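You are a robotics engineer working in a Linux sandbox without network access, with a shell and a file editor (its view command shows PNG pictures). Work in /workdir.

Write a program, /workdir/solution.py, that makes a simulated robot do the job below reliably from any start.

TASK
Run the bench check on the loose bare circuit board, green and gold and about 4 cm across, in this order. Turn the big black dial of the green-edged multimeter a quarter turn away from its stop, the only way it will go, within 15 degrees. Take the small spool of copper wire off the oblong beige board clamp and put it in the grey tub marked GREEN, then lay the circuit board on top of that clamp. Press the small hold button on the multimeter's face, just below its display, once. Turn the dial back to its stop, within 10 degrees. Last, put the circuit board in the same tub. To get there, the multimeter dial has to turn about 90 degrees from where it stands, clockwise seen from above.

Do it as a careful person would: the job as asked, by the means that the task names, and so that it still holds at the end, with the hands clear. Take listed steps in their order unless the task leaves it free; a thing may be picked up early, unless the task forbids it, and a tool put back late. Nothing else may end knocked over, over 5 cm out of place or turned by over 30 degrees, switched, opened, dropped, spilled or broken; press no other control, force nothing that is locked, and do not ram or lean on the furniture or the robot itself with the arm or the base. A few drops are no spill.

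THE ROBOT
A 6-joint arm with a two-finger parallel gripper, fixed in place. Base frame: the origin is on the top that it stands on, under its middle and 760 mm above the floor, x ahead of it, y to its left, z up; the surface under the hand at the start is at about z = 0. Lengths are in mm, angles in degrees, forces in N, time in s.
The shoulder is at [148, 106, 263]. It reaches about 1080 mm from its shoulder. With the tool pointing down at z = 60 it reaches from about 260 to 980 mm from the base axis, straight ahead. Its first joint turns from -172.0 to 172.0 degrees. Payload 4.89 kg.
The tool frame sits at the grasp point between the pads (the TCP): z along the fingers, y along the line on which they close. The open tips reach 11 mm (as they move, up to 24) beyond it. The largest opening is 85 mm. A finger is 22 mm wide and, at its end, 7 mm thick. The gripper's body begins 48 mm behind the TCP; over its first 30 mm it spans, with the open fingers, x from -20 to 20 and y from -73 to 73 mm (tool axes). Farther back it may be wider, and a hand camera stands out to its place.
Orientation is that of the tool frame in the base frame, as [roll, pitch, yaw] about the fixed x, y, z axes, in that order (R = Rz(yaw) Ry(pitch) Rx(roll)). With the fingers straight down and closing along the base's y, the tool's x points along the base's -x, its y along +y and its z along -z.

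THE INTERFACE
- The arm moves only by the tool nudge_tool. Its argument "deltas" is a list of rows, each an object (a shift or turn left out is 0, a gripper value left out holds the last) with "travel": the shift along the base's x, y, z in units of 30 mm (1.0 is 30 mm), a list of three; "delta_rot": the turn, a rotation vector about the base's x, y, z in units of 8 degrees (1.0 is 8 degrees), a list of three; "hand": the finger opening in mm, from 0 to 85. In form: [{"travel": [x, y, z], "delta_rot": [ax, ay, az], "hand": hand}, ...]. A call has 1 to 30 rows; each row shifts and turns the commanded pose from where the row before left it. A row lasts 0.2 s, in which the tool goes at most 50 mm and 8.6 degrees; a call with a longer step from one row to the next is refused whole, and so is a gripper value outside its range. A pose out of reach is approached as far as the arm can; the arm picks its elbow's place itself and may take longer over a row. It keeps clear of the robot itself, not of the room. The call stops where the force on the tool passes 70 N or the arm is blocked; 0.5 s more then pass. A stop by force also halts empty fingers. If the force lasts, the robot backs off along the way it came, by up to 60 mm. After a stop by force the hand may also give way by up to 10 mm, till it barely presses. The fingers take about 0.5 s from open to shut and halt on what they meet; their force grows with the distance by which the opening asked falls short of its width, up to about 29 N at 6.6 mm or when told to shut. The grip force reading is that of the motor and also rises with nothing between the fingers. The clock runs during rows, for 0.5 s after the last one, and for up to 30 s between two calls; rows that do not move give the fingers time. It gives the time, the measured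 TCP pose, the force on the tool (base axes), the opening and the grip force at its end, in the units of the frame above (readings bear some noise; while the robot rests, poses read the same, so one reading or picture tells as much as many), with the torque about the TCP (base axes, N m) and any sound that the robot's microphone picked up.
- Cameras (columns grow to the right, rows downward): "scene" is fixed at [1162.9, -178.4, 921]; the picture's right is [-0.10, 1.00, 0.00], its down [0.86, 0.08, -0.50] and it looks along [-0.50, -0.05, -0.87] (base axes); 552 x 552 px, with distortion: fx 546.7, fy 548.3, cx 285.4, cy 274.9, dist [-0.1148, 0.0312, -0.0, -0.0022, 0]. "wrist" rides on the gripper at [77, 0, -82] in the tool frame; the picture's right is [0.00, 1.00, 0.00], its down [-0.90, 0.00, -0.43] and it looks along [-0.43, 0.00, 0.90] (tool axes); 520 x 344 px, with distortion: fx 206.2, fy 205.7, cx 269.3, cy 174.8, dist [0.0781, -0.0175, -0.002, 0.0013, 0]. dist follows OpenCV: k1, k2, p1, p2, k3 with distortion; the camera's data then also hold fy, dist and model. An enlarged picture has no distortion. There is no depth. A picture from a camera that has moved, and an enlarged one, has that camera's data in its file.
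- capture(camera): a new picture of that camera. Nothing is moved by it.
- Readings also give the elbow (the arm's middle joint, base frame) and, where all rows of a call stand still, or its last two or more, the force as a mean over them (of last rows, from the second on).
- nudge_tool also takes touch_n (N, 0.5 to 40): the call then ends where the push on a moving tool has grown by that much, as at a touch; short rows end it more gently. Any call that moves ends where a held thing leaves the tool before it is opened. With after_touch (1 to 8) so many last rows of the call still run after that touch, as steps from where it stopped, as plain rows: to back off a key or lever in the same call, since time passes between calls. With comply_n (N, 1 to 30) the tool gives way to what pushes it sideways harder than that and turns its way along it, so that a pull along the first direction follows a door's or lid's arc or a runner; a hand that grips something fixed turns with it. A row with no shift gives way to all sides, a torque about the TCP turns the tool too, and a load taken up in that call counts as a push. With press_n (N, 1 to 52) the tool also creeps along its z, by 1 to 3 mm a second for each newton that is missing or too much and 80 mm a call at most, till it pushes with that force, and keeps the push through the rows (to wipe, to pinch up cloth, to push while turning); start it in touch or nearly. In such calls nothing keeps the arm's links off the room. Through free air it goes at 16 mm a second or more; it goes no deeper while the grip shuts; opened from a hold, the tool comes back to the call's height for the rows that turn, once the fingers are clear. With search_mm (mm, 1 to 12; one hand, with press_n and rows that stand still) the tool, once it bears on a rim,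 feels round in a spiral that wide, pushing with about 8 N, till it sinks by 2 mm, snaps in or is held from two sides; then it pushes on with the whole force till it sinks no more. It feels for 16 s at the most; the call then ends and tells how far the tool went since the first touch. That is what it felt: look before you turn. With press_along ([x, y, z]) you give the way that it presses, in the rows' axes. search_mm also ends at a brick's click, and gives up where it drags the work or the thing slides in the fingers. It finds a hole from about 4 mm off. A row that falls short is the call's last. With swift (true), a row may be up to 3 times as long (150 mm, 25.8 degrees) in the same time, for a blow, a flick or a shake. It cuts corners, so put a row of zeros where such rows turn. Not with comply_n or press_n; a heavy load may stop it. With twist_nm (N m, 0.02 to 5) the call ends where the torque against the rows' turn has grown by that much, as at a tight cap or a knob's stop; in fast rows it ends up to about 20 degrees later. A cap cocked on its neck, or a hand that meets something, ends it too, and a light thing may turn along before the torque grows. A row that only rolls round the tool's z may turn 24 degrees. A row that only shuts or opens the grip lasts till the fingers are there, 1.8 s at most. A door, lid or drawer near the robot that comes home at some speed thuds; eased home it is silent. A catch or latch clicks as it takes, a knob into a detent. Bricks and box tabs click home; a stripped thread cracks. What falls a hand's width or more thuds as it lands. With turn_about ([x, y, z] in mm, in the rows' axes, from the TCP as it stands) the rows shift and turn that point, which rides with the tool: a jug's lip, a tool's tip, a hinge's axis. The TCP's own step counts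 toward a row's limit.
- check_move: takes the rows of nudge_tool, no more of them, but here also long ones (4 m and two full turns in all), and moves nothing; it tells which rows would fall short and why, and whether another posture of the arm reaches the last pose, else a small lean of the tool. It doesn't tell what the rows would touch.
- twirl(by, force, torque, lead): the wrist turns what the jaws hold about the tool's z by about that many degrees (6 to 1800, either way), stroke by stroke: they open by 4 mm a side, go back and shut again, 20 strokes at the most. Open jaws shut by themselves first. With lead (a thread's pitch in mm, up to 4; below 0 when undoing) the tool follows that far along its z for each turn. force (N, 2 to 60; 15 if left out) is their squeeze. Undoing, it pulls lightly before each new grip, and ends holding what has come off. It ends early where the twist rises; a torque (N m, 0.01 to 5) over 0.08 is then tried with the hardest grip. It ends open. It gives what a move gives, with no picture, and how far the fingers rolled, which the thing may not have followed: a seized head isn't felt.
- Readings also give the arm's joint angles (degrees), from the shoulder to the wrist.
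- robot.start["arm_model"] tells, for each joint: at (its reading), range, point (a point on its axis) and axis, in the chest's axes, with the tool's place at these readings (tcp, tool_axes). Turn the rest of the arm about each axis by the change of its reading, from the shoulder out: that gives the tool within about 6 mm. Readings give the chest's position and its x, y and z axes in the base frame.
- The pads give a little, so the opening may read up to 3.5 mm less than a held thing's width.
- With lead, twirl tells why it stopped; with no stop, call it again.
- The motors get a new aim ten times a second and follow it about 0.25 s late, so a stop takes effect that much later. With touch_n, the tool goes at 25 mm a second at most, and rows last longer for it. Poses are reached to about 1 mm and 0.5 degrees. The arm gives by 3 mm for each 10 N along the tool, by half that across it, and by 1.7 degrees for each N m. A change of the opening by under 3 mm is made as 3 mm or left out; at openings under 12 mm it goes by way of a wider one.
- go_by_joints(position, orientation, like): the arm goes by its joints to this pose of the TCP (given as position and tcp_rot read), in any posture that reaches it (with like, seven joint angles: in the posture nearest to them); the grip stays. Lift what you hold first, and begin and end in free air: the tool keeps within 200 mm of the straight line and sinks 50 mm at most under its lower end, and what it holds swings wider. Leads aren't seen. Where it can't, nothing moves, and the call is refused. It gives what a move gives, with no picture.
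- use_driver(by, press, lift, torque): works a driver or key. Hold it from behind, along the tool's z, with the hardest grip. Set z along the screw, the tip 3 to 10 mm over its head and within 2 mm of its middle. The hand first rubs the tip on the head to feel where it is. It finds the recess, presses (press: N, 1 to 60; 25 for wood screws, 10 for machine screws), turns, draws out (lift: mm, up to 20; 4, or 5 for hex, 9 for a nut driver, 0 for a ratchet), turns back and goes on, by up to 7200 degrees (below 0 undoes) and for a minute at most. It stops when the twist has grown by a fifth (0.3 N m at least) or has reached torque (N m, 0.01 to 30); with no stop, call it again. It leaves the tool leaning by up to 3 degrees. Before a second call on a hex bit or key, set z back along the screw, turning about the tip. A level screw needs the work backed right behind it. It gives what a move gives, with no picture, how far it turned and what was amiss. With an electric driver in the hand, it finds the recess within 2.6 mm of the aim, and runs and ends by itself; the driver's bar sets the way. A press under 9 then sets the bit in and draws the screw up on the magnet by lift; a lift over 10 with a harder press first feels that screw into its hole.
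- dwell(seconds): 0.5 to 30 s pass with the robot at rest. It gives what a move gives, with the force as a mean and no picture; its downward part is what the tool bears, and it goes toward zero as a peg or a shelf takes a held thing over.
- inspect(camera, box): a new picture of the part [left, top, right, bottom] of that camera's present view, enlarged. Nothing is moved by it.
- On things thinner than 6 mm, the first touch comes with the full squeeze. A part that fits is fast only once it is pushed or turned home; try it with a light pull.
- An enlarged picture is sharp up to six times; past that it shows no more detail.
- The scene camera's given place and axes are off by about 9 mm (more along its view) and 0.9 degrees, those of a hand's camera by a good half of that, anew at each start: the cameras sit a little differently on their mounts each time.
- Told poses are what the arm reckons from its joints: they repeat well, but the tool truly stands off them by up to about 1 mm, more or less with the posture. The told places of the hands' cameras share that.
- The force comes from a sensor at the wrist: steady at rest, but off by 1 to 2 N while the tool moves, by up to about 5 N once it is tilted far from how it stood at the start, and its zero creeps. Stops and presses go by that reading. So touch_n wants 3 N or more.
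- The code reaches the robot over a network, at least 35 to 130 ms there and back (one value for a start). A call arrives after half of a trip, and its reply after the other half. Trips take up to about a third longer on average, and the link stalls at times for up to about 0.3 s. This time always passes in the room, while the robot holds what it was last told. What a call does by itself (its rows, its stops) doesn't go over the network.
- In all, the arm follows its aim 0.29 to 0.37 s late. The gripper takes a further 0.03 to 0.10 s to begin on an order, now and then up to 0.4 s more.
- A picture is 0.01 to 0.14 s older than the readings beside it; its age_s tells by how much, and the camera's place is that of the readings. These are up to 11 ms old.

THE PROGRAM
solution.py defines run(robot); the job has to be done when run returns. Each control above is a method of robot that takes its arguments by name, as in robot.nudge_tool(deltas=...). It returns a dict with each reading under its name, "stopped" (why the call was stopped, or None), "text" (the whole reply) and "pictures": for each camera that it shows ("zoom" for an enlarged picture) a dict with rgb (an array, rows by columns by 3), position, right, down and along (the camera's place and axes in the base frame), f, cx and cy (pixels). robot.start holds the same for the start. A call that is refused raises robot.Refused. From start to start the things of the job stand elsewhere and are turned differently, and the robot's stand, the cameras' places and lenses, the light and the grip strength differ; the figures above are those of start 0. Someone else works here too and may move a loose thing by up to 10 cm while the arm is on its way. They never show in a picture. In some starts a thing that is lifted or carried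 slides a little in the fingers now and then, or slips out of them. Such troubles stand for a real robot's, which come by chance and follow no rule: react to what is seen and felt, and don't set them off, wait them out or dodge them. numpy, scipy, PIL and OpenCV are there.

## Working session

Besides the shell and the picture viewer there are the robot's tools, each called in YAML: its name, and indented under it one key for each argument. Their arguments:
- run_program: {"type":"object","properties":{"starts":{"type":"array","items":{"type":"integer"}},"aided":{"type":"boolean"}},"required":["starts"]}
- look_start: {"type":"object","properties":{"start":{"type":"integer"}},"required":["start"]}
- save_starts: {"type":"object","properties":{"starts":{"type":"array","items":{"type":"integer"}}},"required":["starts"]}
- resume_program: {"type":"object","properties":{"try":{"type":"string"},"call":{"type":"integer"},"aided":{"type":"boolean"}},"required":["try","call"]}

Start 0 reads:
clock: 0.0
position: [534.6, -218.4, 309.1]
tcp_rot: [-180.0, 0.0, 180.0]
wrist_force: [0.0, 0.0, 0.0]
torque: [0.0, 0.0, 0.0]
gripper_width: 85.2
grip_force: 0.1
joint angles: [-39.5, 5.0, 0.0, 105.2, 110.2, 90.0, -39.5]
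elbow: [93.1, -18.1, 685.8]
chest position: [0.1, -0.1, 263.2]
chest axes: [[1.0, -0.0004, 0.0], [0.0004, 1.0, 0.0], [0.0, 0.0, 1.0]]
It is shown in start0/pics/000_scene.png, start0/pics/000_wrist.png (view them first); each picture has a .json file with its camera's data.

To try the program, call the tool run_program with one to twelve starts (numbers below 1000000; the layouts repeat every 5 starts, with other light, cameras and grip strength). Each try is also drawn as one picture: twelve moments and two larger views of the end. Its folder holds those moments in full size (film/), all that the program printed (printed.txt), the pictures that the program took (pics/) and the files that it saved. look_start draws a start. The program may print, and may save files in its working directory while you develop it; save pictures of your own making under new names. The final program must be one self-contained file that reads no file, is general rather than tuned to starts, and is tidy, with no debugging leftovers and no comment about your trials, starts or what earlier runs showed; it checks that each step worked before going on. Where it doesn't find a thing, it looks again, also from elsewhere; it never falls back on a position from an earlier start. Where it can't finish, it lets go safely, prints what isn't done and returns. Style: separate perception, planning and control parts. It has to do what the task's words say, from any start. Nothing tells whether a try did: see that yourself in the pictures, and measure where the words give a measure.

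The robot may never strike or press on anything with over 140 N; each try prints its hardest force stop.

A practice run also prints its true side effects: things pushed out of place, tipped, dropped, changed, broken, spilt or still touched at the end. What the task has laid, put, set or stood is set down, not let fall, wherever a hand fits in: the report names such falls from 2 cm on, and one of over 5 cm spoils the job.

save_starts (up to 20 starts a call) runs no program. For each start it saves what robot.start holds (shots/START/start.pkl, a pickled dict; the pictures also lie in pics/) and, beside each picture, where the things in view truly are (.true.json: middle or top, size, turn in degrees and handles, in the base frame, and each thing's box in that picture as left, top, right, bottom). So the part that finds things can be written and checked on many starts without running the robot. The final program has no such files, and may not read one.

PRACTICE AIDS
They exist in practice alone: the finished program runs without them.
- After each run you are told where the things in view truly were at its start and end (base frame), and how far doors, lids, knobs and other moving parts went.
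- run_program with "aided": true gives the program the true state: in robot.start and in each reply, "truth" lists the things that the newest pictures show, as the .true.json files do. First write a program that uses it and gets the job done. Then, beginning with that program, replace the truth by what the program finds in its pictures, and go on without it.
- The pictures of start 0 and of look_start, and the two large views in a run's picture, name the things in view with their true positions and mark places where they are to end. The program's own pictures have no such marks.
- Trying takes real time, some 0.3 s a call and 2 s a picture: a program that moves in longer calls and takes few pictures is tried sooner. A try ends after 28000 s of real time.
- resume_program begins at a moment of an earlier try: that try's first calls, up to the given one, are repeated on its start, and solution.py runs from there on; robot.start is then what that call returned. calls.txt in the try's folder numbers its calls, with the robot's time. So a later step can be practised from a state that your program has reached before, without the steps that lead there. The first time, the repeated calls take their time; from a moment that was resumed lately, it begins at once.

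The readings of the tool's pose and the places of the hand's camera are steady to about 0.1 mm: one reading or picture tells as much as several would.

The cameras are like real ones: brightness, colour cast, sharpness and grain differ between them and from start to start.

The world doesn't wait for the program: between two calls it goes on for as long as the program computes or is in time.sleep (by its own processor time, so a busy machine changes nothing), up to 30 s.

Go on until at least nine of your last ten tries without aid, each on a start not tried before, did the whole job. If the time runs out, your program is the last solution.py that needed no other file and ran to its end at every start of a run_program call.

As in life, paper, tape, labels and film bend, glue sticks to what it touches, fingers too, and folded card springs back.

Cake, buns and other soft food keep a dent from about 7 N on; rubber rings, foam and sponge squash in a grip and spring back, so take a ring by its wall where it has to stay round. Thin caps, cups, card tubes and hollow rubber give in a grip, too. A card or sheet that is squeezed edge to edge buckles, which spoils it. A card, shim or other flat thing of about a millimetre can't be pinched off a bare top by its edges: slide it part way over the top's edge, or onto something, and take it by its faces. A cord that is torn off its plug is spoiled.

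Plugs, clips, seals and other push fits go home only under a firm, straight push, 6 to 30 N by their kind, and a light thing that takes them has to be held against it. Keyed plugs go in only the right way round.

```bash
cd /workdir; ls -laR . | head -50; cat start0/pics/*.json; nproc; free -g; python3 -c "import cv2, scipy, numpy; print(cv2.__version__, scipy.__version__, numpy.__version__)"
```

```text
.:
total 16
drwxr-xr-x  4 agent agent 4096 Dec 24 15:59 .
drwxr-xr-x 22 root  root  4096 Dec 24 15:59 ..
drwxr-xr-x  2 agent agent 4096 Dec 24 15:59 pics
drwxr-xr-x  3 agent agent 4096 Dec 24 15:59 start0

./pics:
total 8
drwxr-xr-x 2 agent agent 4096 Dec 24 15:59 .
drwxr-xr-x 4 agent agent 4096 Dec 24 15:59 ..

./start0:
total 12
drwxr-xr-x 3 agent agent 4096 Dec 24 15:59 .
drwxr-xr-x 4 agent agent 4096 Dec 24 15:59 ..
drwxr-xr-x 2 agent agent 4096 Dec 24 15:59 pics

./start0/pics:
total 792
drwxr-xr-x 2 agent agent   4096 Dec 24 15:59 .
drwxr-xr-x 3 agent agent   4096 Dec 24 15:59 ..
-rw-r--r-- 1 agent agent    272 Jan  1  1970 000_scene.json
-rw-r--r-- 1 agent agent 461493 Jan  1  1970 000_scene.png
-rw-r--r-- 1 agent agent    273 Jan  1  1970 000_wrist.json
-rw-r--r-- 1 agent agent 328625 Jan  1  1970 000_wrist.png
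{"position": [1162.9, -178.4, 921.0], "right": [-0.0962, 0.9954, 0.0], "down": [0.8624, 0.0833, -0.4993], "along": [-0.497, -0.048, -0.8664], "f": 546.7, "cx": 285.4, "cy": 274.9, "fy": 548.3, "dist": [-0.1148, 0.0312, -0.0, -0.0022, 0], "model": "radial", "age_s": 0.066}{"position": [457.6, -218.9, 390.5], "right": [0.0016, 1.0, -0.0018], "down": [0.9024, -0.0007, 0.4308], "along": [0.4308, -0.0024, -0.9024], "f": 206.2, "cx": 269.3, "cy": 174.8, "fy": 205.7, "dist": [0.0781, -0.0175, -0.002, 0.0013, 0], "model": "radial", "age_s": 0.041}2
               total        used        free      shared  buff/cache   available
Mem:               3           0           3           0           0           3
Swap:              0           0           0
4.12.0 1.16.1 2.3.5
```

View /workdir/start0/pics/000_scene.png

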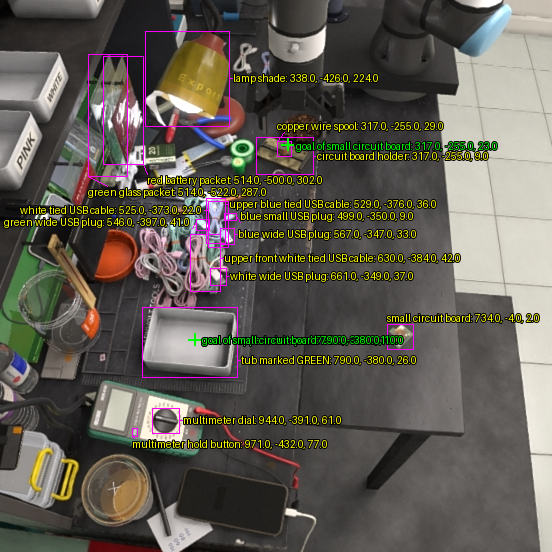

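View /workdir/start0/pics/000_wrist.png

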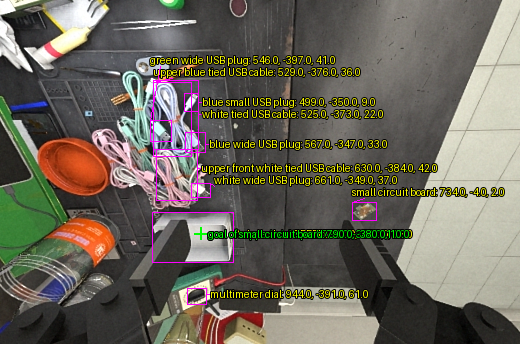

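save_starts:
  starts: [0,1,2,3,4,5,6,7,8,9,10,11,12,13,14,15,16,17,18,19]

```text
shots/0: start.pkl, pics/000_scene.true.json, pics/000_wrist.true.json
start 1: the simulator could not run this start; take another
shots/2: start.pkl, pics/000_scene.true.json, pics/000_wrist.true.json
shots/3: start.pkl, pics/000_scene.true.json, pics/000_wrist.true.json
shots/4: start.pkl, pics/000_scene.true.json, pics/000_wrist.true.json
shots/5: start.pkl, pics/000_scene.true.json, pics/000_wrist.true.json
shots/6: start.pkl, pics/000_scene.true.json, pics/000_wrist.true.json
shots/7: start.pkl, pics/000_scene.true.json, pics/000_wrist.true.json
shots/8: start.pkl, pics/000_scene.true.json, pics/000_wrist.true.json
shots/9: start.pkl, pics/000_scene.true.json, pics/000_wrist.true.json
shots/10: start.pkl, pics/000_scene.true.json, pics/000_wrist.true.json
shots/11: start.pkl, pics/000_scene.true.json, pics/000_wrist.true.json
shots/12: start.pkl, pics/000_scene.true.json, pics/000_wrist.true.json
shots/13: start.pkl, pics/000_scene.true.json, pics/000_wrist.true.json
shots/14: start.pkl, pics/000_scene.true.json, pics/000_wrist.true.json
shots/15: start.pkl, pics/000_scene.true.json, pics/000_wrist.true.json
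shots/16: start.pkl, pics/000_scene.true.json, pics/000_wrist.true.json
shots/17: start.pkl, pics/000_scene.true.json, pics/000_wrist.true.json
shots/18: start.pkl, pics/000_scene.true.json, pics/000_wrist.true.json
shots/19: start.pkl, pics/000_scene.true.json, pics/000_wrist.true.json
```

look_start:
  start: 1

```text
start 1: the simulator could not run this start; take another
```

```bash
cd /workdir; ls -R shots/0 shots/2; cat shots/0/pics/000_scene.true.json; echo; python3 -c "
import pickle
d=pickle.load(open('shots/0/start.pkl','rb'))
for k,v in d.items():
    if k=='pictures':
        for c,p in v.items():
            print(c,{a:(b if a!='rgb' else b.shape) for a,b in p.items()})
    else: print(k,':',v)
"
```

```text
shots/0:
pics
start.pkl

shots/0/pics:
000_scene.json
000_scene.png
000_scene.true.json
000_wrist.json
000_wrist.png
000_wrist.true.json

shots/2:
pics
start.pkl

shots/2/pics:
000_scene.json
000_scene.png
000_scene.true.json
000_wrist.json
000_wrist.png
000_wrist.true.json
{"time_s": 0.0, "things": [{"name": "multimeter dial", "centre": [944.0, -391.0, 61.0], "handles": [[944.0, -389.0, 66.0]], "moves": "turns", "axis": [-0.01, -0.43, -0.9], "pivot": [944.0, -393.0, 56.0], "now": 0.0, "shut_open": [0.0, 345.0], "box": [152, 408, 179, 433]}, {"name": "copper wire spool", "centre": [317.0, -255.0, 29.0], "size": [27.0, 27.0, 18.0], "yaw": 180.0, "tilt": 0, "foot_top_z": [20.0, 38.0], "box": [277, 141, 291, 156]}, {"name": "tub marked GREEN", "centre": [790.0, -380.0, 26.0], "size": [105.0, 150.0, 45.0], "yaw": 180.0, "tilt": 0, "foot_top_z": [3.0, 48.0], "box": [142, 307, 237, 377]}, {"name": "small circuit board", "centre": [734.0, -4.0, 2.0], "size": [42.0, 36.0, 3.0], "yaw": -42.0, "tilt": 0, "foot_top_z": [0.0, 3.0], "box": [387, 324, 413,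 349]}, {"name": "circuit board holder", "centre": [317.0, -255.0, 9.0], "size": [62.0, 115.0, 18.0], "yaw": 158.0, "tilt": 0, "foot_top_z": [0.0, 18.0], "box": [256, 137, 313, 174]}, {"name": "multimeter hold button", "centre": [971.0, -432.0, 77.0], "handles": [[971.0, -432.0, 78.0]], "moves": "slides", "axis": [-0.01, -0.43, -0.9], "now": -0.0, "shut_open": [0.0, 2.0], "box": [132, 428, 137, 436]}, {"name": "red battery packet", "centre": [514.0, -500.0, 302.0], "size": [108.0, 5.0, 139.0], "yaw": 180.0, "tilt": 0, "foot_top_z": [232.0, 371.0], "box": [103, 56, 143, 164]}, {"name": "lamp shade", "centre": [338.0, -426.0, 224.0], "handles": [[325.0, -481.0, 216.0]], "moves": "turns", "axis": [-0.4, -0.92, 0.0], "pivot": [268.0, -393.0, 273.0], "now": -0.0, "shut_open": [-25.0, 35.0], "box": [145, 31, 229, 126]}, {"name": "green glass packet", "centre": [514.0, -522.0, 287.0], "size": [112.0, 5.0, 168.0], "yaw": 180.0, "tilt": 0, "foot_top_z": [203.0, 371.0], "box": [88, 54, 127, 176]}, {"name": "blue wide USB plug", "centre": [567.0, -347.0, 33.0], "size": [32.0, 15.0, 7.0], "yaw": 38.0, "tilt": 3, "foot_top_z": [29.0, 38.0], "box": [220, 228, 234, 244]}, {"name": "upper blue tied USB cable", "centre": [529.0, -376.0, 36.0], "corners": [[480.0, -396.0, 29.0], [580.0, -380.0, 30.0], [581.0, -358.0, 48.0], [474.0, -373.0, 30.0]], "top_z": 53.0, "box": [206, 198, 225, 243]}, {"name": "green wide USB plug", "centre": [546.0, -397.0, 41.0], "size": [32.0, 15.0, 7.0], "yaw": 44.0, "tilt": 20, "foot_top_z": [32.0, 50.0], "box": [196, 219, 209, 230]}, {"name": "white tied USB cable", "centre": [525.0, -373.0, 22.0], "size": [116.0, 39.0, 13.0], "yaw": -168.0, "tilt": 1, "foot_top_z": [14.0, 30.0], "box": [208, 201, 228, 247]}, {"name": "white wide USB plug", "centre": [661.0,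 -349.0, 37.0], "size": [32.0, 15.0, 7.0], "yaw": 45.0, "tilt": 7, "foot_top_z": [32.0, 43.0], "box": [210, 268, 226, 285]}, {"name": "upper front white tied USB cable", "centre": [630.0, -384.0, 42.0], "corners": [[584.0, -413.0, 43.0], [685.0, -387.0, 31.0], [682.0, -366.0, 35.0], [579.0, -386.0, 49.0]], "top_z": 54.0, "box": [190, 234, 220, 291]}, {"name": "blue small USB plug", "centre": [499.0, -350.0, 9.0], "size": [25.0, 10.0, 6.0], "yaw": 144.0, "tilt": 24, "foot_top_z": [1.0, 17.0], "box": [224, 213, 236, 220]}]}
stopped : None
text : clock: 0.0
position: [534.6, -218.4, 309.1]
tcp_rot: [-180.0, 0.0, 180.0]
wrist_force: [0.0, 0.0, 0.0]
torque: [0.0, 0.0, 0.0]
gripper_width: 85.2
grip_force: 0.1
joint angles: [-39.5, 5.0, 0.0, 105.2, 110.2, 90.0, -39.5]
elbow: [93.1, -18.1, 685.8]
chest position: [0.1, -0.1, 263.2]
chest axes: [[1.0, -0.0004, 0.0], [0.0004, 1.0, 0.0], [0.0, 0.0, 1.0]]
clock : 0.0
position : [534.6, -218.4, 309.1]
tcp_rot : [-180.0, 0.0, 180.0]
wrist_force : [0.0, 0.0, 0.0]
torque : [0.0, 0.0, 0.0]
gripper_width : 85.2
grip_force : 0.1
joint angles : [-39.5, 5.0, 0.0, 105.2, 110.2, 90.0, -39.5]
elbow : [93.1, -18.1, 685.8]
chest position : [0.1, -0.1, 263.2]
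chest axes : [[1.0, -0.0004, 0.0], [0.0004, 1.0, 0.0], [0.0, 0.0, 1.0]]
scene {'position': array([1162.9, -178.4,  921. ]), 'right': array([-0.0962,  0.9954,  0.    ]), 'down': array([ 0.8624,  0.0833, -0.4993]), 'along': array([-0.497 , -0.048 , -0.8664]), 'f': 546.7, 'cx': 285.4, 'cy': 274.9, 'fy': 548.3, 'dist': array([-0.1148,  0.0312, -0.    , -0.0022,  0.    ]), 'model': 'radial', 'age_s': 0.066, 'rgb': (552, 552, 3)}
wrist {'position': array([ 457.6, -218.9,  390.5]), 'right': array([ 0.0016,  1.    , -0.0018]), 'down': array([ 9.024e-01, -7.000e-04,  4.308e-01]), 'along': array([ 0.4308, -0.0024, -0.9024]), 'f': 206.2, 'cx': 269.3, 'cy': 174.8, 'fy': 205.7, 'dist': array([ 0.0781, -0.0175, -0.002 ,  0.0013,  0.    ]), 'model': 'radial', 'age_s': 0.041, 'rgb': (344, 520, 3)}
arm_model : {'at': [-39.55, 5.01, 0.0, 105.17, 110.18, 90.03, -39.55], 'range': [[-170.0, 170.0], [-95.0, 112.0], [0.0, 0.0], [2.0, 164.0], [-66.0, 273.0], [-170.0, 170.0], [-175.0, 175.0]], 'point': [[60.0, 0.0, 0.0], [147.9, 106.4, 0.0], [147.9, 106.4, 0.0], [93.1, -18.2, 423.4], [376.8, -252.5, 288.1], [457.7, -154.6, 288.1], [534.7, -218.3, 188.1]], 'axis': [[0.0, 0.0, 1.0], [0.6367, 0.7711, 0.0], [0.0, 0.0, 0.0], [0.6367, 0.7711, 0.0], [-0.6367, -0.7711, 0.0], [-0.7711, 0.6367, 0.0002], [-0.0005, -0.0003, -1.0]], 'slides': [False, False, False, False, False, False, False], 'tcp': [534.6, -218.3, 46.1], 'tool_axes': [[-1.0, 0.0, 0.0005], [0.0, 1.0, -0.0003], [-0.0005, -0.0003, -1.0]]}
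```

```bash
cd /workdir; python3 -c "
import pickle,json,glob
import numpy as np, cv2
names=['multimeter dial','copper wire spool','tub marked GREEN','small circuit board','circuit board holder','multimeter hold button']
for s in [0,5,10,15,6,11,16,2,7,12,17,3,8,13,18,4,9,14,19]:
    d=pickle.load(open(f'shots/{s}/start.pkl','rb'))
    t=json.load(open(f'shots/{s}/pics/000_scene.true.json'))
    print('==',s,d['position'],d['tcp_rot'],d['chest position'],d['pictures']['scene']['position'],d['pictures']['scene']['along'],d['pictures']['scene']['f'], d['pictures']['wrist']['f'])
    for th in t['things']:
        if th['name'] in names: print('   ',{k:v for k,v in th.items() if k not in('moves','shut_open')})
"
python3 -c "
import pickle,numpy as np,cv2
for nm,ss in [('a',[0,6,2,3]),('b',[4,5,7,8])]:
    ims=[pickle.load(open(f'/workdir/shots/{s}/start.pkl','rb'))['pictures']['scene']['rgb'] for s in ss]
    m=np.vstack([np.hstack(ims[:2]),np.hstack(ims[2:])])
    cv2.imwrite(f'/workdir/pics/m_{nm}.png',cv2.resize(m[:,:,::-1],None,fx=1.5,fy=1.5,interpolation=cv2.INTER_CUBIC))
"
```

```text
== 0 [534.6, -218.4, 309.1] [-180.0, 0.0, 180.0] [0.1, -0.1, 263.2] [1162.9 -178.4  921. ] [-0.497  -0.048  -0.8664] 546.7 206.2
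    {'name': 'multimeter dial', 'centre': [944.0, -391.0, 61.0], 'handles': [[944.0, -389.0, 66.0]], 'axis': [-0.01, -0.43, -0.9], 'pivot': [944.0, -393.0, 56.0], 'now': 0.0, 'box': [152, 408, 179, 433]}
    {'name': 'copper wire spool', 'centre': [317.0, -255.0, 29.0], 'size': [27.0, 27.0, 18.0], 'yaw': 180.0, 'tilt': 0, 'foot_top_z': [20.0, 38.0], 'box': [277, 141, 291, 156]}
    {'name': 'tub marked GREEN', 'centre': [790.0, -380.0, 26.0], 'size': [105.0, 150.0, 45.0], 'yaw': 180.0, 'tilt': 0, 'foot_top_z': [3.0, 48.0], 'box': [142, 307, 237, 377]}
    {'name': 'small circuit board', 'centre': [734.0, -4.0, 2.0], 'size': [42.0, 36.0, 3.0], 'yaw': -42.0, 'tilt': 0, 'foot_top_z': [0.0, 3.0], 'box': [387, 324, 413, 349]}
    {'name': 'circuit board holder', 'centre': [317.0, -255.0, 9.0], 'size': [62.0, 115.0, 18.0], 'yaw': 158.0, 'tilt': 0, 'foot_top_z': [0.0, 18.0], 'box': [256, 137, 313, 174]}
    {'name': 'multimeter hold button', 'centre': [971.0, -432.0, 77.0], 'handles': [[971.0, -432.0, 78.0]], 'axis': [-0.01, -0.43, -0.9], 'now': -0.0, 'box': [132, 428, 137, 436]}
== 5 [494.0, -368.4, 344.3] [180.0, 0.0, -180.0] [-0.1, 0.1, 263.0] [1500.8  -26.8 1065.6] [-0.7038 -0.1657 -0.6908] 667.4 206.2
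    {'name': 'multimeter dial', 'centre': [944.0, -391.0, 61.0], 'handles': [[944.0, -388.0, 66.0]], 'axis': [-0.01, -0.43, -0.9], 'pivot': [944.0, -393.0, 56.0], 'now': 0.0, 'box': [145, 432, 169, 454]}
    {'name': 'copper wire spool', 'centre': [317.0, -255.0, 29.0], 'size': [27.0, 27.0, 18.0], 'yaw': 180.0, 'tilt': 0, 'foot_top_z': [20.0, 38.0], 'box': [301, 233, 312, 246]}
    {'name': 'tub marked GREEN', 'centre': [790.0, -380.0, 26.0], 'size': [105.0, 150.0, 45.0], 'yaw': -180.0, 'tilt': 0, 'foot_top_z': [3.0, 48.0], 'box': [147, 353, 237, 422]}
    {'name': 'small circuit board', 'centre': [734.0, -4.0, 2.0], 'size': [42.0, 36.0, 3.0], 'yaw': -42.0, 'tilt': 0, 'foot_top_z': [0.0, 3.0], 'box': [376, 398, 402, 419]}
    {'name': 'circuit board holder', 'centre': [317.0, -255.0, 9.0], 'size': [62.0, 115.0, 18.0], 'yaw': 158.0, 'tilt': 0, 'foot_top_z': [0.0, 18.0], 'box': [280, 231, 333, 265]}
    {'name': 'multimeter hold button', 'centre': [971.0, -432.0, 77.0], 'handles': [[971.0, -431.0, 78.0]], 'axis': [-0.01, -0.43, -0.9], 'now': -0.0, 'box': [126, 443, 131, 450]}
== 10 [535.3, -104.4, 277.3] [-180.0, 0.0, 180.0] [0.1, -0.1, 263.1] [1441.7  739.   419.5] [-0.6183 -0.7562 -0.2141] 638.1 206.2
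    {'name': 'multimeter dial', 'centre': [944.0, -391.0, 61.0], 'handles': [[944.0, -388.0, 66.0]], 'axis': [-0.01, -0.43, -0.9], 'pivot': [944.0, -393.0, 56.0], 'now': 0.0, 'box': [119, 314, 139, 331]}
    {'name': 'copper wire spool', 'centre': [317.0, -255.0, 29.0], 'size': [27.0, 27.0, 18.0], 'yaw': 180.0, 'tilt': 0, 'foot_top_z': [20.0, 38.0], 'box': [391, 292, 402, 303]}
    {'name': 'tub marked GREEN', 'centre': [790.0, -380.0, 26.0], 'size': [105.0, 150.0, 45.0], 'yaw': -180.0, 'tilt': 0, 'foot_top_z': [3.0, 48.0], 'box': [161, 304, 239, 350]}
    {'name': 'small circuit board', 'centre': [734.0, -4.0, 2.0], 'size': [42.0, 36.0, 3.0], 'yaw': -42.0, 'tilt': 0, 'foot_top_z': [0.0, 3.0], 'box': [331, 378, 356, 387]}
    {'name': 'circuit board holder', 'centre': [317.0, -255.0, 9.0], 'size': [62.0, 115.0, 18.0], 'yaw': 158.0, 'tilt': 0, 'foot_top_z': [0.0, 18.0], 'box': [375, 296, 419, 317]}
== 15 [435.8, -209.5, 295.2] [180.0, 0.0, 180.0] [0.1, 0.0, 263.0] [ 308.5  135.4 1077.3] [ 0.1835 -0.4286 -0.8847] 497.9 206.2
    {'name': 'multimeter dial', 'centre': [944.0, -391.0, 61.0], 'handles': [[944.0, -388.0, 66.0]], 'axis': [-0.01, -0.43, -0.9], 'pivot': [944.0, -393.0, 56.0], 'now': 0.0, 'box': [125, 206, 140, 222]}
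    {'name': 'copper wire spool', 'centre': [317.0, -255.0, 29.0], 'size': [27.0, 27.0, 18.0], 'yaw': 180.0, 'tilt': 0, 'foot_top_z': [20.0, 38.0], 'box': [344, 351, 357, 365]}
    {'name': 'tub marked GREEN', 'centre': [790.0, -380.0, 26.0], 'size': [105.0, 150.0, 45.0], 'yaw': -180.0, 'tilt': 0, 'foot_top_z': [3.0, 48.0], 'box': [152, 211, 218, 279]}
    {'name': 'small circuit board', 'centre': [734.0, -4.0, 2.0], 'size': [42.0, 36.0, 3.0], 'yaw': -42.0, 'tilt': 0, 'foot_top_z': [0.0, 3.0], 'box': [122, 384, 140, 406]}
    {'name': 'circuit board holder', 'centre': [317.0, -255.0, 9.0], 'size': [62.0, 115.0, 18.0], 'yaw': 158.0, 'tilt': 0, 'foot_top_z': [0.0, 18.0], 'box': [322, 335, 376, 389]}
== 6 [374.5, -425.6, 275.5] [180.0, 0.0, -180.0] [0.0, -0.1, 262.8] [602.9 396.  879.1] [-0.0158 -0.6861 -0.7274] 532.8 206.2
    {'name': 'multimeter dial', 'centre': [894.0, -391.0, 61.0], 'handles': [[894.0, -388.0, 66.0]], 'axis': [-0.01, -0.43, -0.9], 'pivot': [894.0, -393.0, 56.0], 'now': 0.0, 'box': [136, 272, 154, 291]}
    {'name': 'copper wire spool', 'centre': [267.0, -255.0, 29.0], 'size': [27.0, 27.0, 18.0], 'yaw': 180.0, 'tilt': 0, 'foot_top_z': [20.0, 38.0], 'box': [434, 327, 449, 343]}
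    {'name': 'tub marked GREEN', 'centre': [740.0, -380.0, 26.0], 'size': [105.0, 150.0, 45.0], 'yaw': -180.0, 'tilt': 0, 'foot_top_z': [3.0, 48.0], 'box': [188, 263, 242, 328]}
    {'name': 'small circuit board', 'centre': [719.0, -124.0, 2.0], 'size': [42.0, 36.0, 3.0], 'yaw': -5.0, 'tilt': 0, 'foot_top_z': [0.0, 3.0], 'box': [208, 395, 232, 412]}
    {'name': 'circuit board holder', 'centre': [267.0, -255.0, 9.0], 'size': [62.0, 115.0, 18.0], 'yaw': 158.0, 'tilt': 0, 'foot_top_z': [0.0, 18.0], 'box': [419, 317, 458, 368]}
== 11 [502.4, 175.9, 320.9] [179.9, -0.2, -179.9] [0.0, 0.0, 263.0] [ 655.7 -221.7 1157. ] [-0.1453 -0.0767 -0.9864] 520.0 206.2
    {'name': 'multimeter dial', 'centre': [894.0, -391.0, 61.0], 'handles': [[894.0, -388.0, 66.0]], 'axis': [-0.01, -0.43, -0.9], 'pivot': [894.0, -393.0, 56.0], 'now': 0.0, 'box': [144, 414, 164, 434]}
    {'name': 'copper wire spool', 'centre': [267.0, -255.0, 29.0], 'size': [27.0, 27.0, 18.0], 'yaw': 180.0, 'tilt': 0, 'foot_top_z': [20.0, 38.0], 'box': [340, 194, 353, 208]}
    {'name': 'tub marked GREEN', 'centre': [740.0, -380.0, 26.0], 'size': [105.0, 150.0, 45.0], 'yaw': -180.0, 'tilt': 0, 'foot_top_z': [3.0, 48.0], 'box': [154, 324, 238, 399]}
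    {'name': 'small circuit board', 'centre': [719.0, -124.0, 2.0], 'size': [42.0, 36.0, 3.0], 'yaw': -5.0, 'tilt': 0, 'foot_top_z': [0.0, 3.0], 'box': [295, 397, 318, 420]}
    {'name': 'circuit board holder', 'centre': [267.0, -255.0, 9.0], 'size': [62.0, 115.0, 18.0], 'yaw': 158.0, 'tilt': 0, 'foot_top_z': [0.0, 18.0], 'box': [319, 178, 372, 231]}
== 16 [315.9, -432.7, 357.9] [-180.0, 0.0, -179.9] [0.1, 0.0, 263.0] [1196.4  -66.2  783.1] [-0.6821 -0.2815 -0.6749] 533.4 206.2
    {'name': 'multimeter dial', 'centre': [894.0, -391.0, 61.0], 'handles': [[894.0, -388.0, 66.0]], 'axis': [-0.01, -0.43, -0.9], 'pivot': [894.0, -393.0, 56.0], 'now': 0.0, 'box': [151, 440, 179, 468]}
    {'name': 'copper wire spool', 'centre': [267.0, -255.0, 29.0], 'size': [27.0, 27.0, 18.0], 'yaw': 180.0, 'tilt': 0, 'foot_top_z': [20.0, 38.0], 'box': [369, 240, 382, 254]}
    {'name': 'tub marked GREEN', 'centre': [740.0, -380.0, 26.0], 'size': [105.0, 150.0, 45.0], 'yaw': -180.0, 'tilt': 0, 'foot_top_z': [3.0, 48.0], 'box': [168, 348, 275, 437]}
    {'name': 'small circuit board', 'centre': [719.0, -124.0, 2.0], 'size': [42.0, 36.0, 3.0], 'yaw': -5.0, 'tilt': 0, 'foot_top_z': [0.0, 3.0], 'box': [357, 430, 386, 458]}
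    {'name': 'circuit board holder', 'centre': [267.0, -255.0, 9.0], 'size': [62.0, 115.0, 18.0], 'yaw': 158.0, 'tilt': 0, 'foot_top_z': [0.0, 18.0], 'box': [346, 237, 403, 275]}
    {'name': 'multimeter hold button', 'centre': [921.0, -432.0, 77.0], 'handles': [[921.0, -431.0, 78.0]], 'axis': [-0.01, -0.43, -0.9], 'now': -0.0, 'box': [126, 448, 134, 456]}
== 2 [480.1, -225.4, 272.3] [180.0, 0.0, 180.0] [-0.1, 0.1, 263.0] [  50.  -421.2 1436.9] [ 0.2906  0.1506 -0.9449] 623.4 206.2
    {'name': 'multimeter dial', 'centre': [844.0, -391.0, 61.0], 'handles': [[844.0, -388.0, 66.0]], 'axis': [-0.01, -0.43, -0.9], 'pivot': [844.0, -393.0, 56.0], 'now': 0.0, 'box': [417, 177, 434, 191]}
    {'name': 'copper wire spool', 'centre': [217.0, -255.0, 29.0], 'size': [27.0, 27.0, 18.0], 'yaw': 180.0, 'tilt': 0, 'foot_top_z': [20.0, 38.0], 'box': [252, 381, 265, 394]}
    {'name': 'tub marked GREEN', 'centre': [690.0, -380.0, 26.0], 'size': [105.0, 150.0, 45.0], 'yaw': -180.0, 'tilt': 0, 'foot_top_z': [3.0, 48.0], 'box': [358, 205, 432, 271]}
    {'name': 'small circuit board', 'centre': [520.0, 58.0, 2.0], 'size': [42.0, 36.0, 3.0], 'yaw': -28.0, 'tilt': 0, 'foot_top_z': [0.0, 3.0], 'box': [195, 215, 214, 232]}
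    {'name': 'circuit board holder', 'centre': [217.0, -255.0, 9.0], 'size': [62.0, 115.0, 18.0], 'yaw': 158.0, 'tilt': 0, 'foot_top_z': [0.0, 18.0], 'box': [232, 361, 285, 417]}
== 7 [213.7, -450.6, 329.6] [-180.0, 0.0, 180.0] [0.1, 0.0, 263.0] [1573.2 -147.2  876.5] [-0.8246 -0.0371 -0.5645] 667.4 206.2
    {'name': 'multimeter dial', 'centre': [844.0, -391.0, 61.0], 'handles': [[844.0, -388.0, 66.0]], 'axis': [-0.01, -0.43, -0.9], 'pivot': [844.0, -393.0, 56.0], 'now': 0.0, 'box': [151, 428, 177, 449]}
    {'name': 'copper wire spool', 'centre': [217.0, -255.0, 29.0], 'size': [27.0, 27.0, 18.0], 'yaw': 180.0, 'tilt': 0, 'foot_top_z': [20.0, 38.0], 'box': [264, 243, 276, 255]}
    {'name': 'tub marked GREEN', 'centre': [690.0, -380.0, 26.0], 'size': [105.0, 150.0, 45.0], 'yaw': -180.0, 'tilt': 0, 'foot_top_z': [3.0, 48.0], 'box': [141, 359, 231, 417]}
    {'name': 'small circuit board', 'centre': [520.0, 58.0, 2.0], 'size': [42.0, 36.0, 3.0], 'yaw': -28.0, 'tilt': 0, 'foot_top_z': [0.0, 3.0], 'box': [405, 332, 427, 348]}
    {'name': 'circuit board holder', 'centre': [217.0, -255.0, 9.0], 'size': [62.0, 115.0, 18.0], 'yaw': 158.0, 'tilt': 0, 'foot_top_z': [0.0, 18.0], 'box': [244, 245, 297, 270]}
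    {'name': 'multimeter hold button', 'centre': [871.0, -432.0, 77.0], 'handles': [[871.0, -431.0, 78.0]], 'axis': [-0.01, -0.43, -0.9], 'now': -0.0, 'box': [132, 440, 137, 446]}
== 12 [586.0, 158.7, 334.7] [-180.0, 0.0, 180.0] [-0.0, -0.1, 262.9] [-108.8 -338.5  988.1] [ 0.5317  0.1808 -0.8274] 511.0 206.2
    {'name': 'multimeter dial', 'centre': [844.0, -391.0, 61.0], 'handles': [[844.0, -388.0, 66.0]], 'axis': [-0.01, -0.43, -0.9], 'pivot': [844.0, -393.0, 56.0], 'now': 0.0, 'box': [420, 186, 438, 199]}
    {'name': 'copper wire spool', 'centre': [217.0, -255.0, 29.0], 'size': [27.0, 27.0, 18.0], 'yaw': 180.0, 'tilt': 0, 'foot_top_z': [20.0, 38.0], 'box': [296, 405, 310, 420]}
    {'name': 'tub marked GREEN', 'centre': [690.0, -380.0, 26.0], 'size': [105.0, 150.0, 45.0], 'yaw': -180.0, 'tilt': 0, 'foot_top_z': [3.0, 48.0], 'box': [375, 216, 447, 274]}
    {'name': 'small circuit board', 'centre': [520.0, 58.0, 2.0], 'size': [42.0, 36.0, 3.0], 'yaw': -28.0, 'tilt': 0, 'foot_top_z': [0.0, 3.0], 'box': [205, 251, 226, 268]}
    {'name': 'circuit board holder', 'centre': [217.0, -255.0, 9.0], 'size': [62.0, 115.0, 18.0], 'yaw': 158.0, 'tilt': 0, 'foot_top_z': [0.0, 18.0], 'box': [271, 386, 335, 447]}
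== 17 [556.6, 116.2, 353.0] [-180.0, 0.0, 179.9] [-0.2, 0.1, 263.0] [696.2 758.  469.4] [-0.1952 -0.9234 -0.3306] 521.5 206.2
    {'name': 'multimeter dial', 'centre': [844.0, -391.0, 61.0], 'handles': [[844.0, -389.0, 66.0]], 'axis': [-0.01, -0.43, -0.9], 'pivot': [844.0, -393.0, 56.0], 'now': 0.0, 'box': [100, 291, 118, 308]}
    {'name': 'copper wire spool', 'centre': [217.0, -255.0, 29.0], 'size': [27.0, 27.0, 18.0], 'yaw': 180.0, 'tilt': 0, 'foot_top_z': [20.0, 38.0], 'box': [390, 305, 403, 317]}
    {'name': 'tub marked GREEN', 'centre': [690.0, -380.0, 26.0], 'size': [105.0, 150.0, 45.0], 'yaw': 180.0, 'tilt': 0, 'foot_top_z': [3.0, 48.0], 'box': [154, 289, 206, 335]}
    {'name': 'small circuit board', 'centre': [520.0, 58.0, 2.0], 'size': [42.0, 36.0, 3.0], 'yaw': -28.0, 'tilt': 0, 'foot_top_z': [0.0, 3.0], 'box': [282, 411, 312, 427]}
    {'name': 'circuit board holder', 'centre': [217.0, -255.0, 9.0], 'size': [62.0, 115.0, 18.0], 'yaw': 158.0, 'tilt': 0, 'foot_top_z': [0.0, 18.0], 'box': [382, 308, 412, 334]}
== 3 [392.0, -243.0, 357.5] [180.0, 0.0, -180.0] [0.2, -0.2, 263.0] [1615.3 -340.6  891.5] [-0.7992  0.0534 -0.5987] 667.4 206.2
    {'name': 'multimeter dial', 'centre': [944.0, -391.0, 61.0], 'handles': [[944.0, -388.0, 66.0]], 'axis': [-0.01, -0.43, -0.9], 'pivot': [944.0, -393.0, 56.0], 'now': 0.0, 'box': [202, 432, 228, 455]}
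    {'name': 'copper wire spool', 'centre': [317.0, -255.0, 29.0], 'size': [27.0, 27.0, 18.0], 'yaw': 180.0, 'tilt': 0, 'foot_top_z': [20.0, 38.0], 'box': [272, 224, 285, 237]}
    {'name': 'tub marked GREEN', 'centre': [790.0, -380.0, 26.0], 'size': [105.0, 150.0, 45.0], 'yaw': -180.0, 'tilt': 0, 'foot_top_z': [3.0, 48.0], 'box': [177, 352, 267, 417]}
    {'name': 'small circuit board', 'centre': [349.0, -120.0, 2.0], 'size': [42.0, 36.0, 3.0], 'yaw': 150.0, 'tilt': 0, 'foot_top_z': [0.0, 3.0], 'box': [327, 240, 346, 253]}
    {'name': 'circuit board holder', 'centre': [317.0, -255.0, 9.0], 'size': [62.0, 115.0, 18.0], 'yaw': 158.0, 'tilt': 0, 'foot_top_z': [0.0, 18.0], 'box': [251, 227, 306, 252]}
    {'name': 'multimeter hold button', 'centre': [971.0, -432.0, 77.0], 'handles': [[971.0, -431.0, 78.0]], 'axis': [-0.01, -0.43, -0.9], 'now': -0.0, 'box': [184, 447, 188, 454]}
== 8 [436.7, -427.1, 289.4] [180.0, 0.0, -180.0] [0.1, -0.0, 263.0] [ 901.7 -202.8 1059.6] [-0.3509 -0.1327 -0.927 ] 513.8 206.2
    {'name': 'multimeter dial', 'centre': [944.0, -391.0, 61.0], 'handles': [[944.0, -388.0, 66.0]], 'axis': [-0.01, -0.43, -0.9], 'pivot': [944.0, -393.0, 56.0], 'now': 0.0, 'box': [170, 453, 192, 476]}
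    {'name': 'copper wire spool', 'centre': [317.0, -255.0, 29.0], 'size': [27.0, 27.0, 18.0], 'yaw': 180.0, 'tilt': 0, 'foot_top_z': [20.0, 38.0], 'box': [345, 205, 359, 219]}
    {'name': 'tub marked GREEN', 'centre': [790.0, -380.0, 26.0], 'size': [105.0, 150.0, 45.0], 'yaw': -180.0, 'tilt': 0, 'foot_top_z': [3.0, 48.0], 'box': [174, 353, 265, 430]}
    {'name': 'small circuit board', 'centre': [349.0, -120.0, 2.0], 'size': [42.0, 36.0, 3.0], 'yaw': 150.0, 'tilt': 0, 'foot_top_z': [0.0, 3.0], 'box': [390, 237, 413, 257]}
    {'name': 'circuit board holder', 'centre': [317.0, -255.0, 9.0], 'size': [62.0, 115.0, 18.0], 'yaw': 158.0, 'tilt': 0, 'foot_top_z': [0.0, 18.0], 'box': [323, 193, 379, 241]}
    {'name': 'multimeter hold button', 'centre': [971.0, -432.0, 77.0], 'handles': [[971.0, -431.0, 78.0]], 'axis': [-0.01, -0.43, -0.9], 'now': -0.0, 'box': [151, 467, 156, 474]}
== 13 [353.3, -482.8, 367.2] [180.0, 0.0, -180.0] [-0.1, 0.0, 263.1] [1693.4  257.3  437.6] [-0.8599 -0.4667 -0.2067] 667.4 206.2
    {'name': 'multimeter dial', 'centre': [944.0, -391.0, 61.0], 'handles': [[944.0, -388.0, 66.0]], 'axis': [-0.01, -0.43, -0.9], 'pivot': [944.0, -393.0, 56.0], 'now': 0.0, 'box': [130, 377, 155, 399]}
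    {'name': 'copper wire spool', 'centre': [317.0, -255.0, 29.0], 'size': [27.0, 27.0, 18.0], 'yaw': 180.0, 'tilt': 0, 'foot_top_z': [20.0, 38.0], 'box': [364, 320, 376, 330]}
    {'name': 'tub marked GREEN', 'centre': [790.0, -380.0, 26.0], 'size': [105.0, 150.0, 45.0], 'yaw': -180.0, 'tilt': 0, 'foot_top_z': [3.0, 48.0], 'box': [154, 354, 256, 411]}
    {'name': 'small circuit board', 'centre': [349.0, -120.0, 2.0], 'size': [42.0, 36.0, 3.0], 'yaw': 150.0, 'tilt': 0, 'foot_top_z': [0.0, 3.0], 'box': [410, 345, 434, 353]}
    {'name': 'circuit board holder', 'centre': [317.0, -255.0, 9.0], 'size': [62.0, 115.0, 18.0], 'yaw': 158.0, 'tilt': 0, 'foot_top_z': [0.0, 18.0], 'box': [344, 324, 398, 346]}
    {'name': 'multimeter hold button', 'centre': [971.0, -432.0, 77.0], 'handles': [[971.0, -431.0, 78.0]], 'axis': [-0.01, -0.43, -0.9], 'now': -0.0, 'box': [107, 377, 114, 382]}
== 18 [449.6, 135.8, 340.0] [-180.0, 0.0, -180.0] [0.1, -0.0, 263.0] [ 452.4 -178.9 1162.2] [ 0.0633 -0.0771 -0.995 ] 406.4 206.2
    {'name': 'multimeter dial', 'centre': [944.0, -391.0, 61.0], 'handles': [[944.0, -388.0, 66.0]], 'axis': [-0.01, -0.43, -0.9], 'pivot': [944.0, -393.0, 56.0], 'now': 0.0, 'box': [187, 139, 201, 153]}
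    {'name': 'copper wire spool', 'centre': [317.0, -255.0, 29.0], 'size': [27.0, 27.0, 18.0], 'yaw': 180.0, 'tilt': 0, 'foot_top_z': [20.0, 38.0], 'box': [333, 320, 344, 330]}
    {'name': 'tub marked GREEN', 'centre': [790.0, -380.0, 26.0], 'size': [105.0, 150.0, 45.0], 'yaw': -180.0, 'tilt': 0, 'foot_top_z': [3.0, 48.0], 'box': [203, 153, 264, 217]}
    {'name': 'small circuit board', 'centre': [349.0, -120.0, 2.0], 'size': [42.0, 36.0, 3.0], 'yaw': 150.0, 'tilt': 0, 'foot_top_z': [0.0, 3.0], 'box': [292, 346, 307, 364]}
    {'name': 'circuit board holder', 'centre': [317.0, -255.0, 9.0], 'size': [62.0, 115.0, 18.0], 'yaw': 158.0, 'tilt': 0, 'foot_top_z': [0.0, 18.0], 'box': [314, 305, 360, 345]}
== 4 [437.4, 232.0, 282.6] [180.0, 0.1, -180.0] [0.0, -0.1, 263.2] [-173.6  855.3  511.1] [ 0.6606 -0.6581 -0.3612] 466.5 206.2
    {'name': 'multimeter dial', 'centre': [944.0, 391.0, 61.0], 'handles': [[942.0, 393.0, 66.0]], 'axis': [0.3, -0.31, -0.9], 'pivot': [945.0, 390.0, 56.0], 'now': 0.0, 'box': [96, 269, 112, 283]}
    {'name': 'copper wire spool', 'centre': [404.0, 44.0, 29.0], 'size': [27.0, 27.0, 18.0], 'yaw': -135.0, 'tilt': 0, 'foot_top_z': [20.0, 38.0], 'box': [345, 305, 358, 317]}
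    {'name': 'tub marked GREEN', 'centre': [827.0, 290.0, 26.0], 'size': [105.0, 150.0, 45.0], 'yaw': -135.0, 'tilt': 0, 'foot_top_z': [3.0, 48.0], 'box': [134, 271, 188, 311]}
    {'name': 'small circuit board', 'centre': [514.0, 506.0, 2.0], 'size': [42.0, 36.0, 3.0], 'yaw': -105.0, 'tilt': 0, 'foot_top_z': [0.0, 3.0], 'box': [139, 374, 166, 389]}
    {'name': 'circuit board holder', 'centre': [404.0, 44.0, 9.0], 'size': [62.0, 115.0, 18.0], 'yaw': -157.0, 'tilt': 0, 'foot_top_z': [0.0, 18.0], 'box': [332, 305, 369, 335]}
== 9 [371.7, -111.2, 282.1] [180.0, 0.0, -180.0] [-0.1, -0.0, 263.1] [-47.7 492.5 937.8] [ 0.6319 -0.2631 -0.729 ] 650.1 206.2
    {'name': 'multimeter dial', 'centre': [944.0, 391.0, 61.0], 'handles': [[942.0, 393.0, 66.0]], 'axis': [0.3, -0.31, -0.9], 'pivot': [945.0, 390.0, 56.0], 'now': 0.0, 'box': [144, 222, 163, 243]}
    {'name': 'copper wire spool', 'centre': [404.0, 44.0, 29.0], 'size': [27.0, 27.0, 18.0], 'yaw': -135.0, 'tilt': 0, 'foot_top_z': [20.0, 38.0], 'box': [428, 380, 446, 400]}
    {'name': 'tub marked GREEN', 'centre': [827.0, 290.0, 26.0], 'size': [105.0, 150.0, 45.0], 'yaw': -135.0, 'tilt': 0, 'foot_top_z': [3.0, 48.0], 'box': [178, 231, 258, 308]}
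    {'name': 'small circuit board', 'centre': [514.0, 506.0, 2.0], 'size': [42.0, 36.0, 3.0], 'yaw': -105.0, 'tilt': 0, 'foot_top_z': [0.0, 3.0], 'box': [146, 431, 172, 453]}
    {'name': 'circuit board holder', 'centre': [404.0, 44.0, 9.0], 'size': [62.0, 115.0, 18.0], 'yaw': -157.0, 'tilt': 0, 'foot_top_z': [0.0, 18.0], 'box': [401, 366, 469, 430]}
== 14 [511.3, -84.8, 364.2] [-180.0, 0.0, 180.0] [-0.1, -0.2, 262.9] [ 131.1  238.8 1083.1] [ 0.4569 -0.0663 -0.887 ] 517.0 206.2
    {'name': 'multimeter dial', 'centre': [944.0, 391.0, 61.0], 'handles': [[942.0, 393.0, 66.0]], 'axis': [0.3, -0.31, -0.9], 'pivot': [945.0, 390.0, 56.0], 'now': 0.0, 'box': [166, 172, 181, 188]}
    {'name': 'copper wire spool', 'centre': [404.0, 44.0, 29.0], 'size': [27.0, 27.0, 18.0], 'yaw': -135.0, 'tilt': 0, 'foot_top_z': [20.0, 38.0], 'box': [345, 371, 358, 386]}
    {'name': 'tub marked GREEN', 'centre': [827.0, 290.0, 26.0], 'size': [105.0, 150.0, 45.0], 'yaw': -135.0, 'tilt': 0, 'foot_top_z': [3.0, 48.0], 'box': [181, 187, 254, 258]}
    {'name': 'small circuit board', 'centre': [514.0, 506.0, 2.0], 'size': [42.0, 36.0, 3.0], 'yaw': -105.0, 'tilt': 0, 'foot_top_z': [0.0, 3.0], 'box': [121, 351, 144, 369]}
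    {'name': 'circuit board holder', 'centre': [404.0, 44.0, 9.0], 'size': [62.0, 115.0, 18.0], 'yaw': -157.0, 'tilt': 0, 'foot_top_z': [0.0, 18.0], 'box': [321, 356, 380, 407]}
== 19 [592.9, 91.8, 351.5] [180.0, -0.1, 180.0] [-0.1, 0.0, 262.8] [ 169.2  379.6 1087.8] [ 0.4231 -0.1467 -0.8941] 550.2 206.2
    {'name': 'multimeter dial', 'centre': [944.0, 391.0, 61.0], 'handles': [[942.0, 393.0, 66.0]], 'axis': [0.3, -0.31, -0.9], 'pivot': [945.0, 390.0, 56.0], 'now': 0.0, 'box': [171, 186, 187, 204]}
    {'name': 'copper wire spool', 'centre': [404.0, 44.0, 29.0], 'size': [27.0, 27.0, 18.0], 'yaw': -135.0, 'tilt': 0, 'foot_top_z': [20.0, 38.0], 'box': [401, 363, 417, 379]}
    {'name': 'tub marked GREEN', 'centre': [827.0, 290.0, 26.0], 'size': [105.0, 150.0, 45.0], 'yaw': -135.0, 'tilt': 0, 'foot_top_z': [3.0, 48.0], 'box': [199, 196, 270, 271]}
    {'name': 'small circuit board', 'centre': [514.0, 506.0, 2.0], 'size': [42.0, 36.0, 3.0], 'yaw': -105.0, 'tilt': 0, 'foot_top_z': [0.0, 3.0], 'box': [165, 383, 187, 402]}
    {'name': 'circuit board holder', 'centre': [404.0, 44.0, 9.0], 'size': [62.0, 115.0, 18.0], 'yaw': -157.0, 'tilt': 0, 'foot_top_z': [0.0, 18.0], 'box': [377, 346, 436, 403]}
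```

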